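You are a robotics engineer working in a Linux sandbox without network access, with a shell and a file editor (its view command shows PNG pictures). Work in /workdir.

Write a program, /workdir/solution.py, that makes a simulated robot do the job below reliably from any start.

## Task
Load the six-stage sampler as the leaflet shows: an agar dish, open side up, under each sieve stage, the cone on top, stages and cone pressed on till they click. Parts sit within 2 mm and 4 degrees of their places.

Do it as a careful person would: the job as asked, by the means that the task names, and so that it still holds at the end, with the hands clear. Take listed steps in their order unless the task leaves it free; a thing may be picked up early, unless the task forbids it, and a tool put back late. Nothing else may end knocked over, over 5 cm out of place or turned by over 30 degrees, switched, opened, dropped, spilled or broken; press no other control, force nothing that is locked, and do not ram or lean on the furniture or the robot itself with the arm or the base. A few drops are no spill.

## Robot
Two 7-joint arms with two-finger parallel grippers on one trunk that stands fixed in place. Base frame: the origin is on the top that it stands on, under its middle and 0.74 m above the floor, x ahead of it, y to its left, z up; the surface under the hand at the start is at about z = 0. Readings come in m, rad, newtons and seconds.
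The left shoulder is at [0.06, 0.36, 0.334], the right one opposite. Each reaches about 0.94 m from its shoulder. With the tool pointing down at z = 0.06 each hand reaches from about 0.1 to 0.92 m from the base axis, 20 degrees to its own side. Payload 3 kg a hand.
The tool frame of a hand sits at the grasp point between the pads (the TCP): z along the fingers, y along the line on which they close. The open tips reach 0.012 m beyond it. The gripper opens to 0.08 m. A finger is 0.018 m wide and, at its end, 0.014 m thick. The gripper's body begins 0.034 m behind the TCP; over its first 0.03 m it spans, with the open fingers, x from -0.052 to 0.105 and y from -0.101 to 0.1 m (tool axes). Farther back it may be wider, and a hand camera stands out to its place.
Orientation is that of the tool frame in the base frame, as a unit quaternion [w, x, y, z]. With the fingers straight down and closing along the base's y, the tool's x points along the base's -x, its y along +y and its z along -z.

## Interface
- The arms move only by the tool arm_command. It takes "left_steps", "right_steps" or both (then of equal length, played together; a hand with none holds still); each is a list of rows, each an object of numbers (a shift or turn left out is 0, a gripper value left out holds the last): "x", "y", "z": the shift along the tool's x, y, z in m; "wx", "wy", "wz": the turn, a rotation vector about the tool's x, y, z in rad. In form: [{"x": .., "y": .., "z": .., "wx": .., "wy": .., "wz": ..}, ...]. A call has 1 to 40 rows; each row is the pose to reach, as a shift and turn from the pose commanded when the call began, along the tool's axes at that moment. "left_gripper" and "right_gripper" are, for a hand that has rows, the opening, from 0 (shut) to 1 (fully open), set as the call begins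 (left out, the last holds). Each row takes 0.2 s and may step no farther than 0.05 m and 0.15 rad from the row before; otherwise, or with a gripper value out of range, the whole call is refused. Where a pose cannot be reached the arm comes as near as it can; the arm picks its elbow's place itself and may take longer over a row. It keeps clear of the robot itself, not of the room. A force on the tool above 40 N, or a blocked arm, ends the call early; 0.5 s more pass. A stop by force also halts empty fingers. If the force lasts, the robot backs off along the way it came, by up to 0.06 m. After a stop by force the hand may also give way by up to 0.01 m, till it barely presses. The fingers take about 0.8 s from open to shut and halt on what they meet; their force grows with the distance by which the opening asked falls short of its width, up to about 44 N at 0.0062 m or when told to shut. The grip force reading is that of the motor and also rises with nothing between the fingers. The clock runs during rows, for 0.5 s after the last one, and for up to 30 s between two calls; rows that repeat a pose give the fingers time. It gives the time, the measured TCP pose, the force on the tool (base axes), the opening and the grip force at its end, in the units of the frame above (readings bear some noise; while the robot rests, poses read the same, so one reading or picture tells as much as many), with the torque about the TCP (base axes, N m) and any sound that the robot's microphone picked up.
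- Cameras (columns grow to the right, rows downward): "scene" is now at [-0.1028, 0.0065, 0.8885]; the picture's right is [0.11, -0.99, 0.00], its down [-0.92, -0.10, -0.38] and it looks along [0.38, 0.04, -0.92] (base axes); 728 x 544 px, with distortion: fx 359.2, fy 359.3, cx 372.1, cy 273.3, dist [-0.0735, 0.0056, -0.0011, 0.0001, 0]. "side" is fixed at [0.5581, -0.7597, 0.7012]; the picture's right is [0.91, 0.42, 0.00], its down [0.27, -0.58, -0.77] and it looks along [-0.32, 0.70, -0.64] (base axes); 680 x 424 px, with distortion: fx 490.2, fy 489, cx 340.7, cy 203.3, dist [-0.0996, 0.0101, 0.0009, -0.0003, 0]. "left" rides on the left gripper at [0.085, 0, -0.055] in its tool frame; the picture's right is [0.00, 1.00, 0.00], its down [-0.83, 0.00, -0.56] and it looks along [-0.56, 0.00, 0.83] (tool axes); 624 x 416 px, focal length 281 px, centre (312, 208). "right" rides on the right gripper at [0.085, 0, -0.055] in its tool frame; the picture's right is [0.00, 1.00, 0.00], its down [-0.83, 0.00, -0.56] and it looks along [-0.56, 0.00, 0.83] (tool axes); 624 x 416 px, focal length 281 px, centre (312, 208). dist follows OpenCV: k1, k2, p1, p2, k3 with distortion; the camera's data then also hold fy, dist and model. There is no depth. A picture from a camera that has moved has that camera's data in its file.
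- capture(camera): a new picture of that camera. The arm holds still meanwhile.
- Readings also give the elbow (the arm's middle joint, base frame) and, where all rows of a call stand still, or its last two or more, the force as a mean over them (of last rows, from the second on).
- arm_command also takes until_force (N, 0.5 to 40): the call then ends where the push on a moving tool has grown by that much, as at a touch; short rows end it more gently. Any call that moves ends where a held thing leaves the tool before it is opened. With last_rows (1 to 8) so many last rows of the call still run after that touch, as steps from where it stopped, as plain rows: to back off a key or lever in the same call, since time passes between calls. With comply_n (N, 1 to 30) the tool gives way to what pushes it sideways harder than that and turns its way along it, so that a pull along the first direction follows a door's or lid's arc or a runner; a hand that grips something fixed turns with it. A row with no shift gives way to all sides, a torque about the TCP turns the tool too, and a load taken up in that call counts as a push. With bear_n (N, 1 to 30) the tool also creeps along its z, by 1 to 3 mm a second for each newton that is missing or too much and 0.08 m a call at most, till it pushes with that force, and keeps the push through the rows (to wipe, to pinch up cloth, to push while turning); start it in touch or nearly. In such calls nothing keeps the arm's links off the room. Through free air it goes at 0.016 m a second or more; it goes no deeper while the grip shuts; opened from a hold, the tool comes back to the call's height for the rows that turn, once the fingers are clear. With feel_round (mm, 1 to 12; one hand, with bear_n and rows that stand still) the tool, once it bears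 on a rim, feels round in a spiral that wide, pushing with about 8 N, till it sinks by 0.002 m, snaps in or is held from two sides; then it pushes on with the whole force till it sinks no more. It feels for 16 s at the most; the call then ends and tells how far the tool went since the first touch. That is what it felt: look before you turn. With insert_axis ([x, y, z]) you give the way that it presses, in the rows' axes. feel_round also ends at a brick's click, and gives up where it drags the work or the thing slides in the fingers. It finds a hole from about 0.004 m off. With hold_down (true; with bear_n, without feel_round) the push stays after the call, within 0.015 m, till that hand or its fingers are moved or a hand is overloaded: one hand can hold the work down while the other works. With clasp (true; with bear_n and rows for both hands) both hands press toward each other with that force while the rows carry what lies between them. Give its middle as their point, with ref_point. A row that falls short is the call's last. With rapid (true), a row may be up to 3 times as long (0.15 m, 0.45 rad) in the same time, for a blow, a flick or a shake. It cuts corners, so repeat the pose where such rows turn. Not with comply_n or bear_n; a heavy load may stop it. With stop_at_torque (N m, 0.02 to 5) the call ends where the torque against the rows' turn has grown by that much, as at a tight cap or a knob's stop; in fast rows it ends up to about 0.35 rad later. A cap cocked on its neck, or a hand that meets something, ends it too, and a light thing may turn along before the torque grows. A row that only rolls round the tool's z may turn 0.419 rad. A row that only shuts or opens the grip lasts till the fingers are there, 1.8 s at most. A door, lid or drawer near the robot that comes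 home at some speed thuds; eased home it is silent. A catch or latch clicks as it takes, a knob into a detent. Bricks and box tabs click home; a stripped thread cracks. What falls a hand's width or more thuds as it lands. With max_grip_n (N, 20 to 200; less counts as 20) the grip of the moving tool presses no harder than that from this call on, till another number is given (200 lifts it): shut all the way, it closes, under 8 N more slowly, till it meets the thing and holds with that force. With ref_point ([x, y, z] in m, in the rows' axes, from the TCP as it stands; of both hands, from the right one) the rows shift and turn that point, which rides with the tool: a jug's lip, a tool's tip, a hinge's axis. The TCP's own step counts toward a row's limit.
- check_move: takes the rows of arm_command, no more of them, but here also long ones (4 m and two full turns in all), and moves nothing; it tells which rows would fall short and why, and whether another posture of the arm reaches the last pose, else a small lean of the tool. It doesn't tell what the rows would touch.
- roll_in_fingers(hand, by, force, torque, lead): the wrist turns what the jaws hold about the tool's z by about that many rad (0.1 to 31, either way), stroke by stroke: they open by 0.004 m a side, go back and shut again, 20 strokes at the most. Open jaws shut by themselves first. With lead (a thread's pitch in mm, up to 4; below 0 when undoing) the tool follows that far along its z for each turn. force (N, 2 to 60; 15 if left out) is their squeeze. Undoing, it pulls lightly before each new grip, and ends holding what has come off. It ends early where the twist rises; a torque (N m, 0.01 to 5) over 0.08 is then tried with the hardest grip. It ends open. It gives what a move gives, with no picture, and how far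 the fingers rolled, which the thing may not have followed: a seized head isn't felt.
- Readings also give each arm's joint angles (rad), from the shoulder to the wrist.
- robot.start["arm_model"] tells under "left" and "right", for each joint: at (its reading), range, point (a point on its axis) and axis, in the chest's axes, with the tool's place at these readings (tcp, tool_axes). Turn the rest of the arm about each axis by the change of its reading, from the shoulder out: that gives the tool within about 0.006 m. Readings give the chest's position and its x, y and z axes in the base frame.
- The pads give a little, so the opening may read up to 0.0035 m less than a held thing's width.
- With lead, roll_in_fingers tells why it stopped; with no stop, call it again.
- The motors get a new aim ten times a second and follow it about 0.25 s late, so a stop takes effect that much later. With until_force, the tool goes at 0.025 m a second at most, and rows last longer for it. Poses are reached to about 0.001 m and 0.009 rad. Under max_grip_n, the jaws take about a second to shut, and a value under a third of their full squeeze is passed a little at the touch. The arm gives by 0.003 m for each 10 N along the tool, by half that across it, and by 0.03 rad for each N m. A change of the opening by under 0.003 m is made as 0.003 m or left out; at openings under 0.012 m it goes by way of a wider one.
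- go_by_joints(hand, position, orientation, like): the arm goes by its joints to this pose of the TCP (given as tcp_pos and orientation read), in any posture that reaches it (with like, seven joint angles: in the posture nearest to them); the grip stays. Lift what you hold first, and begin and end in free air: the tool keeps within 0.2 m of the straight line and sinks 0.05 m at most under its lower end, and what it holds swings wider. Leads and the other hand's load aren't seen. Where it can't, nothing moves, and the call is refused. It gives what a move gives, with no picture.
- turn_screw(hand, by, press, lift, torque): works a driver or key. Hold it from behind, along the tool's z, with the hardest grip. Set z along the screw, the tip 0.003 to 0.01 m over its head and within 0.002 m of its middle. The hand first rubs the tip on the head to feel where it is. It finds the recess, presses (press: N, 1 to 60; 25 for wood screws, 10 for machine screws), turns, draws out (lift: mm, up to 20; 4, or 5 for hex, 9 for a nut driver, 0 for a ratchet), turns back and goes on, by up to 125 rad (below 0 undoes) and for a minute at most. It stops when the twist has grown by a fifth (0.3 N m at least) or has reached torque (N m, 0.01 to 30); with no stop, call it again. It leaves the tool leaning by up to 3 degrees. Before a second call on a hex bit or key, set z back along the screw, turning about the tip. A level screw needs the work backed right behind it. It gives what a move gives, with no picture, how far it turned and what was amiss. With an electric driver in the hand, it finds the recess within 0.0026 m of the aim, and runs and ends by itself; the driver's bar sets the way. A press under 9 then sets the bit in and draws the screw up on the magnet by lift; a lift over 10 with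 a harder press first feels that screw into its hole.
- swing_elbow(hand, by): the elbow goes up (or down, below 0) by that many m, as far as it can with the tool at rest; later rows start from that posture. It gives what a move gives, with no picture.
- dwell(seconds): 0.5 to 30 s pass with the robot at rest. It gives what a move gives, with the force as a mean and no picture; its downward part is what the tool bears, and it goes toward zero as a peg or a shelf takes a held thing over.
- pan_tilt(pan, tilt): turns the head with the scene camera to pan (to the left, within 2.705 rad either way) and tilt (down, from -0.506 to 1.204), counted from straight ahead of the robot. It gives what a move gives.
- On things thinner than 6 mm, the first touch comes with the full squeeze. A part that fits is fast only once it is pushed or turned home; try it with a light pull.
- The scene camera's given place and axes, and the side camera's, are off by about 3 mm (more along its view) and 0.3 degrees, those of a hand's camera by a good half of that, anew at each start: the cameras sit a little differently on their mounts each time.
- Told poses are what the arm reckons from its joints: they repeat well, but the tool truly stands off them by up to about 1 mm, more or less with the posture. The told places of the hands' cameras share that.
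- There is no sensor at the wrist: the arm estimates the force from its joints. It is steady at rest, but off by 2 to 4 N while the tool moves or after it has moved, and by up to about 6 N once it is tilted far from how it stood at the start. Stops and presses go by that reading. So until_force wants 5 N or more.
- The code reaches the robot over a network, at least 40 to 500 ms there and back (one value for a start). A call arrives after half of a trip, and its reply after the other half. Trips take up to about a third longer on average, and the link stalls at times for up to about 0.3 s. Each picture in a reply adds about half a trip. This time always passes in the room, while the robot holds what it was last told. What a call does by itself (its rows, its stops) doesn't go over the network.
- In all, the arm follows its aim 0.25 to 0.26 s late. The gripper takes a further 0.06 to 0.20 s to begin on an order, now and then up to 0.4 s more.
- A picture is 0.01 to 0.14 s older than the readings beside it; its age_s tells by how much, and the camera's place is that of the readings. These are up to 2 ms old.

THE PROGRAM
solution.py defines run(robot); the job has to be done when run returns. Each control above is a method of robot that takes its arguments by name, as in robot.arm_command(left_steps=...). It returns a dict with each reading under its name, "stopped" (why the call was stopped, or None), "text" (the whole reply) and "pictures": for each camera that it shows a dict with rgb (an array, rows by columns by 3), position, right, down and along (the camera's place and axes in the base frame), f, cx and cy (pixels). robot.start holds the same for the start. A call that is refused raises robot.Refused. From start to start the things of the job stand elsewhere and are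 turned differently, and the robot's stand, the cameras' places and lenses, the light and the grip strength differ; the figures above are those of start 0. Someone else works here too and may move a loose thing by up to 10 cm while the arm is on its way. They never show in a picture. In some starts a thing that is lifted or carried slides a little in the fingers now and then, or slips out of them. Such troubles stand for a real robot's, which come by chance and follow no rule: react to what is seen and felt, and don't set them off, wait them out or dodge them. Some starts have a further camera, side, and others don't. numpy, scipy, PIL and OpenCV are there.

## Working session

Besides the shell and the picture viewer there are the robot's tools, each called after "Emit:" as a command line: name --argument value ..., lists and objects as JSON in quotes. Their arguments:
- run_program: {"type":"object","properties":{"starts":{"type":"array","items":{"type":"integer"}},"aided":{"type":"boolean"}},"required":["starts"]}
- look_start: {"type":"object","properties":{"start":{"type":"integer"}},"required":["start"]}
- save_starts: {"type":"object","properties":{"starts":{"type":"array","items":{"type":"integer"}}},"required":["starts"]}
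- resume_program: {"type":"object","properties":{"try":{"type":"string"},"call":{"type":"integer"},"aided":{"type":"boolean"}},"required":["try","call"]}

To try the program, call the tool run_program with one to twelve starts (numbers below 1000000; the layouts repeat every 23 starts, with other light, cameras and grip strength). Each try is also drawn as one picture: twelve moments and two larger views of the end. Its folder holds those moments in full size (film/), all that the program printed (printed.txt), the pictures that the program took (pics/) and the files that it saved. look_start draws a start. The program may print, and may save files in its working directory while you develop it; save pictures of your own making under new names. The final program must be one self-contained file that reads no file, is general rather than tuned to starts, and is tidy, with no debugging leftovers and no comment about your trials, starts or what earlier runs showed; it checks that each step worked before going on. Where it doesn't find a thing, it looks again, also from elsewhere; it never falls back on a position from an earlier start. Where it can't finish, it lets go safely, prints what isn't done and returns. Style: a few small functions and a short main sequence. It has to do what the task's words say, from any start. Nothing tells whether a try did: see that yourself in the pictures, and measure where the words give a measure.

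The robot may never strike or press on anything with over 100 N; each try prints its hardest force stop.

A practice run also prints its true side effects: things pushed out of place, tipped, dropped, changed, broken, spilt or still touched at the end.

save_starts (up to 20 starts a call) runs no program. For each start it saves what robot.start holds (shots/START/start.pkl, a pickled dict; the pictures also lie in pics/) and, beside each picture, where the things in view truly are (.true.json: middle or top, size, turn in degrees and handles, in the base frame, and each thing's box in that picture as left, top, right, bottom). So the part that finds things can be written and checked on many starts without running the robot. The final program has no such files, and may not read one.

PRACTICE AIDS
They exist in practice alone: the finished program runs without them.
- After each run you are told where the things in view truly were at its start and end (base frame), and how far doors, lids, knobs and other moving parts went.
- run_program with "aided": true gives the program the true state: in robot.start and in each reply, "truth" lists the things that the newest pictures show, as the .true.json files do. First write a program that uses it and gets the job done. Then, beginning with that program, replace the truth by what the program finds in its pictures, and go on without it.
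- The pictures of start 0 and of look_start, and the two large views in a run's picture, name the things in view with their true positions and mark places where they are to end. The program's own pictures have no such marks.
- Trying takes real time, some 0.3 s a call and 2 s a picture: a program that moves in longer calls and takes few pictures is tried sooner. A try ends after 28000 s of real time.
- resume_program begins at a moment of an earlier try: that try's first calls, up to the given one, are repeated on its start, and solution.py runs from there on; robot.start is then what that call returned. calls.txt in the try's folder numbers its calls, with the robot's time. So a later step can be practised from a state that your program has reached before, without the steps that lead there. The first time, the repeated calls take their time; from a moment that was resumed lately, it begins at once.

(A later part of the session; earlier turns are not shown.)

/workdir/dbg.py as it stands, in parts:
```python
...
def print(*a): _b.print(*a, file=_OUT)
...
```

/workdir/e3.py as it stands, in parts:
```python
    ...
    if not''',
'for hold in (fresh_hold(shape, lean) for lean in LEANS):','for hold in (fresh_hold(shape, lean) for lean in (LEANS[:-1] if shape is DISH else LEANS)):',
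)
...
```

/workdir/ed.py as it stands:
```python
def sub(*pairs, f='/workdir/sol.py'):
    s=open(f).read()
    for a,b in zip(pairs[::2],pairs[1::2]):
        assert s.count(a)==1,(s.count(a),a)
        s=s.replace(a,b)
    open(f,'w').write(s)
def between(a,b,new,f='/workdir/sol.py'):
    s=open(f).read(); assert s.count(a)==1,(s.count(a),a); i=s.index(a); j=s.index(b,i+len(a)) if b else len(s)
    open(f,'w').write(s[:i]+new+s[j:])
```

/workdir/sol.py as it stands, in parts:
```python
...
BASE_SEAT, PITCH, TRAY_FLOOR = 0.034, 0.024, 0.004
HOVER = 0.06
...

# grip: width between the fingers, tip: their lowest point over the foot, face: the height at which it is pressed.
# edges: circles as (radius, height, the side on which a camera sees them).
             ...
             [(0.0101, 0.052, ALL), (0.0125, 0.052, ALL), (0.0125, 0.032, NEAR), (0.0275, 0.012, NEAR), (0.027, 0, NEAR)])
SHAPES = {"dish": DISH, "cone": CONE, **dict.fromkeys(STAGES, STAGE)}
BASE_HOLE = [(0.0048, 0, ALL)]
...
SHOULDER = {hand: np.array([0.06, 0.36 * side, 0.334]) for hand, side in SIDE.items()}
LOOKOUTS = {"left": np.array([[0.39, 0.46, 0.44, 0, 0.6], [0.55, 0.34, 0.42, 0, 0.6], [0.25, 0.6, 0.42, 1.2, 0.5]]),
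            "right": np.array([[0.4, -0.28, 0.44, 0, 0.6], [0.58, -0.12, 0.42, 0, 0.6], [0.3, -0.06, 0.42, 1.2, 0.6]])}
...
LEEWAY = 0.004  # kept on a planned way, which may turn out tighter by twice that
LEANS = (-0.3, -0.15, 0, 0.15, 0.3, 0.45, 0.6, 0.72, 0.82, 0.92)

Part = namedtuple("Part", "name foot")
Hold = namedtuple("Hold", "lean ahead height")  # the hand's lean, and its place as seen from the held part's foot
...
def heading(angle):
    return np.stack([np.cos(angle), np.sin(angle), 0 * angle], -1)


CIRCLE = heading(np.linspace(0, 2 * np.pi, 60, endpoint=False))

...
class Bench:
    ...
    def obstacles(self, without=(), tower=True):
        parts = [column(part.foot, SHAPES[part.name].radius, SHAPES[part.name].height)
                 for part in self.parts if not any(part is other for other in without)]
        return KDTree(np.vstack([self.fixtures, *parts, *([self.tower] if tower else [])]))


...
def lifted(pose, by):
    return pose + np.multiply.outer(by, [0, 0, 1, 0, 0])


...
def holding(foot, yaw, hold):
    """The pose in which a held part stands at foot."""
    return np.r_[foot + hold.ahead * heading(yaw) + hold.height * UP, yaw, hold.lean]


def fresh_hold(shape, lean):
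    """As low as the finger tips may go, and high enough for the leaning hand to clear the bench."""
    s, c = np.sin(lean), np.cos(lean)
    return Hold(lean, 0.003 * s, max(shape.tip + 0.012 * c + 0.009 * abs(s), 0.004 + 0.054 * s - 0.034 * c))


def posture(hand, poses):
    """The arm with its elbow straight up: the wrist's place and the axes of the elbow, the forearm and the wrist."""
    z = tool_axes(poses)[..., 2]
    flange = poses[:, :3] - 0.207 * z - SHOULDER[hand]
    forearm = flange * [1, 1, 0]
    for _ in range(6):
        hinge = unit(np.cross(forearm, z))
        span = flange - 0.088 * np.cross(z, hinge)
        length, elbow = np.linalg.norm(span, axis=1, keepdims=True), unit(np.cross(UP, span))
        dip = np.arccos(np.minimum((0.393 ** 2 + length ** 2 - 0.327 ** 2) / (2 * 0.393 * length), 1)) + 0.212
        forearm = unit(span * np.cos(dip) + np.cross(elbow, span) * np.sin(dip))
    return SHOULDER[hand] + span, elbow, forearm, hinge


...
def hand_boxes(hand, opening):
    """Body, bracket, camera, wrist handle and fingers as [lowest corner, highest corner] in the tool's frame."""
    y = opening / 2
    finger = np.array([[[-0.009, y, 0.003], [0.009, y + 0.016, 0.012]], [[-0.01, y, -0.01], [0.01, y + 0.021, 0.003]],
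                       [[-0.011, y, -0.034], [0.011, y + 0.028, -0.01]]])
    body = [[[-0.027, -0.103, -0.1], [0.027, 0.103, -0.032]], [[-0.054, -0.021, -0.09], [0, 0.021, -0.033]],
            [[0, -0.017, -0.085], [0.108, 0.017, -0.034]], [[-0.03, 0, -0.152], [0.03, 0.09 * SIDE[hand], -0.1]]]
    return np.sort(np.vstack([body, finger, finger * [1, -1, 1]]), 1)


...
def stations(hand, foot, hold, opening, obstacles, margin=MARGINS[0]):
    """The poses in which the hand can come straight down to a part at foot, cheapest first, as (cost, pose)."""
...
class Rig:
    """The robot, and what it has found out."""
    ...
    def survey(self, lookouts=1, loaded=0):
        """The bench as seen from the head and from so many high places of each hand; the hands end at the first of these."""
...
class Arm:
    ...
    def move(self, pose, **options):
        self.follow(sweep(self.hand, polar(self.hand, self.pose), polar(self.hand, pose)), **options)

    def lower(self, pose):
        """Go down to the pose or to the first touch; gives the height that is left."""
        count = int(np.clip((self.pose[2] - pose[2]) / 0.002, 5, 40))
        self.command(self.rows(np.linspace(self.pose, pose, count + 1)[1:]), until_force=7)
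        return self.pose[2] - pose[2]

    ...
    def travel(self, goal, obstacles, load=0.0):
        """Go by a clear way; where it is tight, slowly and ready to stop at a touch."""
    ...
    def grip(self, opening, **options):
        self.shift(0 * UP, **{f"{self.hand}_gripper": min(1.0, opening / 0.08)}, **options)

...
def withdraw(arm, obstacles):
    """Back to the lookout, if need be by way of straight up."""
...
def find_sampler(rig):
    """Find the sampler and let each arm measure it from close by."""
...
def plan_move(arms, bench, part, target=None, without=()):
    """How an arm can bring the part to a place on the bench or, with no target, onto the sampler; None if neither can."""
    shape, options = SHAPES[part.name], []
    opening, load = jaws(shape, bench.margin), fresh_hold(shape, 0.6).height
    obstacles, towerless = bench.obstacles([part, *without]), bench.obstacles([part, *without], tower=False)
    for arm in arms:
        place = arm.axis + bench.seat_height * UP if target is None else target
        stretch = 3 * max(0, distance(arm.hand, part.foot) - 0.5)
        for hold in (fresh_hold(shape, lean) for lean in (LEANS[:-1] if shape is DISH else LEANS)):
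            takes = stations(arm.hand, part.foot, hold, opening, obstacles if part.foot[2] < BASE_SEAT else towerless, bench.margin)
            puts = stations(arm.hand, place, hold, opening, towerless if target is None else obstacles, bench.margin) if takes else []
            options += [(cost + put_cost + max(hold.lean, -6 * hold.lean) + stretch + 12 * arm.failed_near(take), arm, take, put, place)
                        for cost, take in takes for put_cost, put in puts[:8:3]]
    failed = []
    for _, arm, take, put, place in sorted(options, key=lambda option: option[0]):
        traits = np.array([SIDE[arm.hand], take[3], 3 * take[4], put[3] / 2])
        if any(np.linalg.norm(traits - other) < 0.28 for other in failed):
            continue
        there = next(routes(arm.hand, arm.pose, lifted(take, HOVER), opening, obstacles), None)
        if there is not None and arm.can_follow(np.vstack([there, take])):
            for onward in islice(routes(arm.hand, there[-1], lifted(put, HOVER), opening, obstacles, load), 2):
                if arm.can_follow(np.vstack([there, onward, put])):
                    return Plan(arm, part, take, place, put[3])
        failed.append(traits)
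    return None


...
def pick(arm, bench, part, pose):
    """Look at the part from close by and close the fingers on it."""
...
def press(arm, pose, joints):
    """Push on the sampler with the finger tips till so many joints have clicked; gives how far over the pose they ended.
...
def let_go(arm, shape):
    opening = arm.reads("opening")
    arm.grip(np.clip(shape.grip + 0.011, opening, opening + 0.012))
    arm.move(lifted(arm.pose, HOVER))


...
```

```bash
cd /workdir && cat > e5.py <<'EOF'
from ed import *
between('# grip: width between','SHAPES = {','''# grip: width between the fingers. Heights over the foot: tip, the fingers' lowest; waist, where they grip; face, where they press.
# profile: the outside as (radius, height). edges: circles as (radius, height, the side on which a camera sees them).
Shape = namedtuple("Shape", "radius height grip tip waist face profile edges")
NEAR, FAR, ALL = 1, -1, 0
DISH = Shape(0.02, 0.014, 0.04, 0.0068, 0.007, None, [(0.019, 0), (0.02, 0.014)],
             [(0.0191, 0, NEAR), (0.0177, 0.007, FAR), (0.018, 0.014, NEAR), (0.0199, 0.014, FAR)])
STAGE = Shape(0.0275, 0.03, 0.055, 0.005, 0.012, PITCH, [(0.0275, 0), (0.0275, 0.024), (0.023, 0.024), (0.023, 0.03)],
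              [(0.0266, 0, NEAR), (0.0272, 0.0235, FAR), (0.0205, 0.024, FAR), (0.0206, 0.03, NEAR), (0.023, 0.03, FAR)])
CONE = Shape(0.0275, 0.052, 0.025, 0.034, 0.043, 0.052, [(0.0275, 0), (0.0275, 0.012), (0.0125, 0.032), (0.0125, 0.052)],
             [(0.0101, 0.052, ALL), (0.0125, 0.052, ALL), (0.0125, 0.032, NEAR), (0.0275, 0.012, NEAR), (0.027, 0, NEAR)])
''')
sub('Part = namedtuple("Part", "name foot")','Part = namedtuple("Part", "name foot tilt facing", defaults=(0, 0))  # a fallen part is tilted toward the way it faces',
'LEANS = (-0.3, -0.15, 0, 0.15, 0.3, 0.45, 0.6, 0.72, 0.82, 0.92)\n','LEANS = (-0.3, -0.15, 0, 0.15, 0.3, 0.45, 0.6, 0.72, 0.82, 0.92)\nRIGHTING_LEAN = -0.55\n',
'[[-0.054, -0.021, -0.09], [0, 0.021, -0.033]]','[[-0.054, -0.021, -0.09], [0, 0.021, -0.044]]',
'[0.108, 0.017, -0.034]','[0.106, 0.017, -0.042]',
'for lean in (LEANS[:-1] if shape is DISH else LEANS)','for lean in LEANS')
between('def fresh_hold(','def posture(','''def fresh_hold(shape, lean, tilt=0):
    """As low as the finger tips may go and the leaning hand stays off the bench; a fallen part at its waist."""
    s, c = np.sin(lean), np.cos(lean)
    tips = 0.012 * c + 0.009 * abs(s)
    return Hold(lean, 0.003 * s, max(stand(shape, tilt) if tilt else shape.tip + tips, 0.004 + tips, 0.005 + 0.053 * s - 0.044 * c))


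def righted(shape, hold, tilt):
    """The hold once the hand has leaned back to tip a fallen part toward upright."""
    if not tilt:
        return hold
    turn, up = hold.lean - RIGHTING_LEAN, hold.height - stand(shape, tilt)
    s, c = np.sin(turn), np.cos(turn)
    return Hold(RIGHTING_LEAN, c * hold.ahead - s * up, s * hold.ahead + c * up + stand(shape, tilt - turn))


''')
sub('''CIRCLE = heading(''','''def stand(shape, tilt):
    """How high the waist of a tilted part is over its lowest point."""
    return max(radius * abs(np.sin(tilt)) + (shape.waist - height) * np.cos(tilt) for radius, height in shape.profile)


CIRCLE = heading(''')
EOF
python e5.py; cat > exp7.py <<'EOF'
import pickle
def _run(robot):
    global RIGHTING_LEAN
    rig = Rig(robot); rig.sampler = find_sampler(rig); L, R = rig.arms; SV = []
    def topple(arm, name, dist, bear, twist, twice=False, lean2=-0.6, drop=0.0):
        global RIGHTING_LEAN
        RIGHTING_LEAN = lean2
        bench = rig.survey(); shape = SHAPES[name]
        for part in [p for p in bench.parts if p.name == name]:
            ob = bench.obstacles([part]); hold = fresh_hold(shape, 0.92)
            st = stations(arm.hand, part.foot, hold, shape.grip + 0.01, ob)
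            if st and all(np.linalg.norm(part.foot - q) > 0.06 for q in done): break
        else: return print('no station', name)
        pick(arm, bench, part, st[0][1]); arm.move(lifted(arm.pose, HOVER))
        place = np.r_[SHOULDER[arm.hand][:2], 0] + dist * heading(bear); done.append(place)
        pose = lifted(holding(place, bear + twist, righted(shape, hold, 1e-6)), drop)
        arm.travel(lifted(pose, HOVER), ob, 0.03); arm.move(lifted(pose, 0.02)); arm.lower(pose); let_go(arm, shape)
        if twice:
            hold = fresh_hold(shape, 0.92, -np.pi / 2); pose = holding(place, bear + twist, hold)
            arm.travel(lifted(pose, HOVER), ob); arm.move(lifted(pose, 0.03)); arm.lower(pose); arm.grip(0); arm.move(lifted(pose, HOVER))
            pose = holding(place, bear + twist, righted(shape, hold, -np.pi / 2))
            arm.travel(lifted(pose, HOVER), ob, 0.03); arm.move(lifted(pose, 0.02)); arm.lower(pose); let_go(arm, shape)
        withdraw(arm, ob)
    done = []
    for job in ((L, 'black', .46, .75, -1.5, True), (L, 'yellow', .47, .4, -1.2), (L, 'blue', .3, .6, -2.0, True), (L, 'green', .33, 1.2, -2.2), (L, 'red', .45, -0.05, 1.2),
                (L, 'cone', .42, -.45, -1.5), (R, 'dish', .5, -.2, 1.5, False, -1.0, 0.045), (R, 'dish', .3, -.4, 1.8, False, -0.8, 0.028)):
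        try: topple(*job)
        except Setback as e:
            print(job[1], e)
            with suppress(Setback): let_go(job[0], STAGE); job[0].move(lifted(job[0].pose, 0.15)); job[0].move(LOOKOUTS[job[0].hand][0])
    rig.survey(3)
EOF
cat sol.py dbg.py exp7.py > solution.py
```

```text
(no output)
```

Emit:
run_program --starts '[3]' --aided true

```text
start 3: the program ran to its end; ended at 386 s after 249 calls; force stops 0; side effects: as stage6 on the floor; as stage3 on the floor; picture: runs/039_start3/film.png
truly, at the start (base frame, m): small agar dish middle [0.328, -0.077, 0.007], turned -72.0 degrees; small agar dish middle [0.513, -0.245, 0.007], turned 5.0 degrees; small agar dish middle [0.186, -0.107, 0.007], turned -125.0 degrees; small agar dish middle [0.399, -0.262, 0.011], turned 174.0 degrees; small agar dish middle [0.482, -0.136, 0.007], turned 109.0 degrees; small agar dish middle [0.325, -0.315, 0.011], turned 22.0 degrees; sieve stage middle [0.399, 0.361, 0.015], turned 116.0 degrees; sieve stage middle [0.216, 0.141, 0.015], turned -165.0 degrees; sieve stage middle [0.207, 0.287, 0.015], turned 161.0 degrees; sieve stage middle [0.426, 0.224, 0.015], turned 146.0 degrees; sieve stage middle [0.432, 0.082, 0.015], turned 170.0 degrees; sieve stage middle [0.303, 0.227, 0.015], turned -67.0 degrees; inlet cone middle [0.512, 0.045, 0.026], turned 107.0 degrees; leaflet middle [0.672, 0.071, 0.133], turned -92.0 degrees
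truly, at the end (base frame, m): small agar dish middle [0.328, -0.077, 0.007], turned -72.0 degrees; small agar dish middle [0.513, -0.245, 0.007], turned 5.0 degrees; small agar dish middle [0.344, -0.43, 0.007], turned -116.0 degrees; small agar dish middle [0.399, -0.262, 0.011], turned 174.0 degrees; small agar dish middle [0.482, -0.136, 0.007], turned 109.0 degrees; small agar dish middle [0.325, -0.315, 0.011], turned 22.0 degrees; sieve stage middle [0.345, -0.176, -0.725], turned 54.0 degrees; sieve stage middle [0.216, 0.141, 0.015], turned -165.0 degrees; sieve stage middle [0.197, 0.384, 0.015], turned -171.0 degrees; sieve stage middle [0.284, 0.7, -0.725], turned -109.0 degrees; sieve stage middle [0.432, 0.082, 0.015], turned 170.0 degrees; sieve stage middle [0.51, 0.331, 0.028], turned -24.0 degrees; inlet cone middle [0.436, 0.168, 0.021], turned 174.0 degrees; dish tray middle [0.359, -0.255, 0.005], turned -93.0 degrees
no station yellow
blue the left arm did not arrive (stopped in row 7 (left hand): the held thing left the tool; the commanded pose is now the measured one)
dish the right arm has no clear way
END [('d', -10, 0), ('d', -10, 0), ('d', -10, 0), ('d', -6, 0), ('d', -10, 0), ('d', -6, 0), ('t', -6, 0), ('t', -10, 0), ('t', -10, 0), ('t', -6, 0),
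```

```bash
cd /workdir && grep -vE "fit calibrate|^  j" runs/039_start3/log.txt | sed -E 's/q3 [-0-9.]+//' | cut -c1-130; ls runs/039_start3/pics | grep png | tr '\n' ' '
```

```text
calibrate left mount [ 0.79  0.28 -1.08] axis [302.63   3.95   0.  ]
calibrate right mount [-2.34 -0.14  1.13] axis [302.97   2.72   0.  ]
  fit pick pic57 d[-0.02  0.91  0.  ] turn 0.0 sc 1.76 true-fit [ 0.75 -0.13  0.  ] tilt 0
  c63 t95.1 left [400.7 361.4  20.4] F[ 0.3  0.  -0.1] o0.0544   | 
  c69 t104.9 left [390.7 678.8  31.6] F[-1.5 -1.   1. ] o0.0656   | thud
  c70 t106.0 left [389.5 678.5  91.8] F[-3.  -1.5 -0.5] o0.0656   | thud
  c75 t117.2 left [398.3 672.   27.4] F[ 0.6 -0.6  2.4] o0.0   | 
no station yellow
  fit pick pic95 d[-0.63  2.17  0.  ] turn 0.0 sc 1.48 true-fit [ 0.66 -1.01  0.  ] tilt 0
  c105 t159.2 left [208.  286.   20.4] F[-0.9  1.7  2.6] o0.0544   | 
  c108 t163.0 left [241.  405.7  93.7] F[ 0.   0.3 -0.2] o0.038  row 7 (left hand): the held thing left the tool; the commanded po
blue the left arm did not arrive (stopped in row 7 (left hand): the held thing left the tool; the commanded pose is now the measur
  fit pick pic119 d[-0.69  2.4   0.  ] turn 0.0 sc 1.58 true-fit [0.78 0.03 0.  ] tilt 0
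  c125 t188.3 left [426.6 222.   20.4] F[-1.1  0.7  4.6] o0.0544   | 
  c131 t198.9 left [175.2 673.9  31. ] F[-2.1 -2.  -0.4] o0.0656   | thud
  c132 t199.9 left [175.4 674.2  90.6] F[-1.6 -1.  -1.1] o0.0656   | thud
  fit pick pic142 d[-0.22  3.3   0.  ] turn 0.0 sc 1.67 true-fit [ 0.27 -0.56  0.  ] tilt 0
  c154 t228.4 left [305.  226.8  20.5] F[-1.   1.4  0.7] o0.0544   | 
  fit pick pic175 d[-1.91 -6.69  0.  ] turn 0.0 sc 1.64 true-fit [ 0.5  -0.77  0.  ] tilt 0
  c179 t273.0 left [510.1  43.2  48.1] F[-2.   2.1  5.4] o0.0238   | 
  fit pick pic200 d[1.2  1.17 0.  ] turn 0.0 sc 1.77 true-fit [-0.28  0.75  0.  ] tilt 0
  c207 t315.3 right [ 187.3 -105.7   21.1] F[-1.2  0.4  1.6] o0.0382   | 
dish the right arm has no clear way
  fit pick pic219 d[1.42 1.   0.  ] turn 0.0 sc 1.77 true-fit [0.11 0.23 0.  ] tilt 0
  c222 t339.3 right [ 186.  -104.6   21.2] F[-1.9 -0.3  0.8] o0.0382   | 
END [('d', -10, 0), ('d', -10, 0), ('d', -10, 0), ('d', -6, 0), ('d', -10, 0), ('d', -6, 0), ('t', -6, 0), ('t', -10, 0), ('t', -1
000_left.png 000_right.png 000_scene.png 000_side.png 007_left.png 008_right.png 009_scene.png 014_left.png 018_left.png 021_left.png 025_left.png 028_left.png 032_left.png 038_right.png 042_right.png 045_right.png 049_right.png 052_right.png 056_right.png 060_left.png 062_right.png 064_scene.png 069_left.png 104_left.png 106_right.png 107_scene.png 108_left.png 109_right.png 110_scene.png 115_left.png 135_left.png 136_right.png 137_scene.png 142_left.png 160_left.png 162_right.png 163_scene.png 167_left.png 192_left.png 198_right.png 199_scene.png 203_left.png 219_left.png 226_right.png 227_scene.png 231_right.png 245_left.png 246_right.png 247_scene.png 251_right.png 268_left.png 270_left.png 272_left.png 274_right.png 276_right.png 278_right.png 281_scene.png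 282_scene.png 283_left.png 284_right.png 
```

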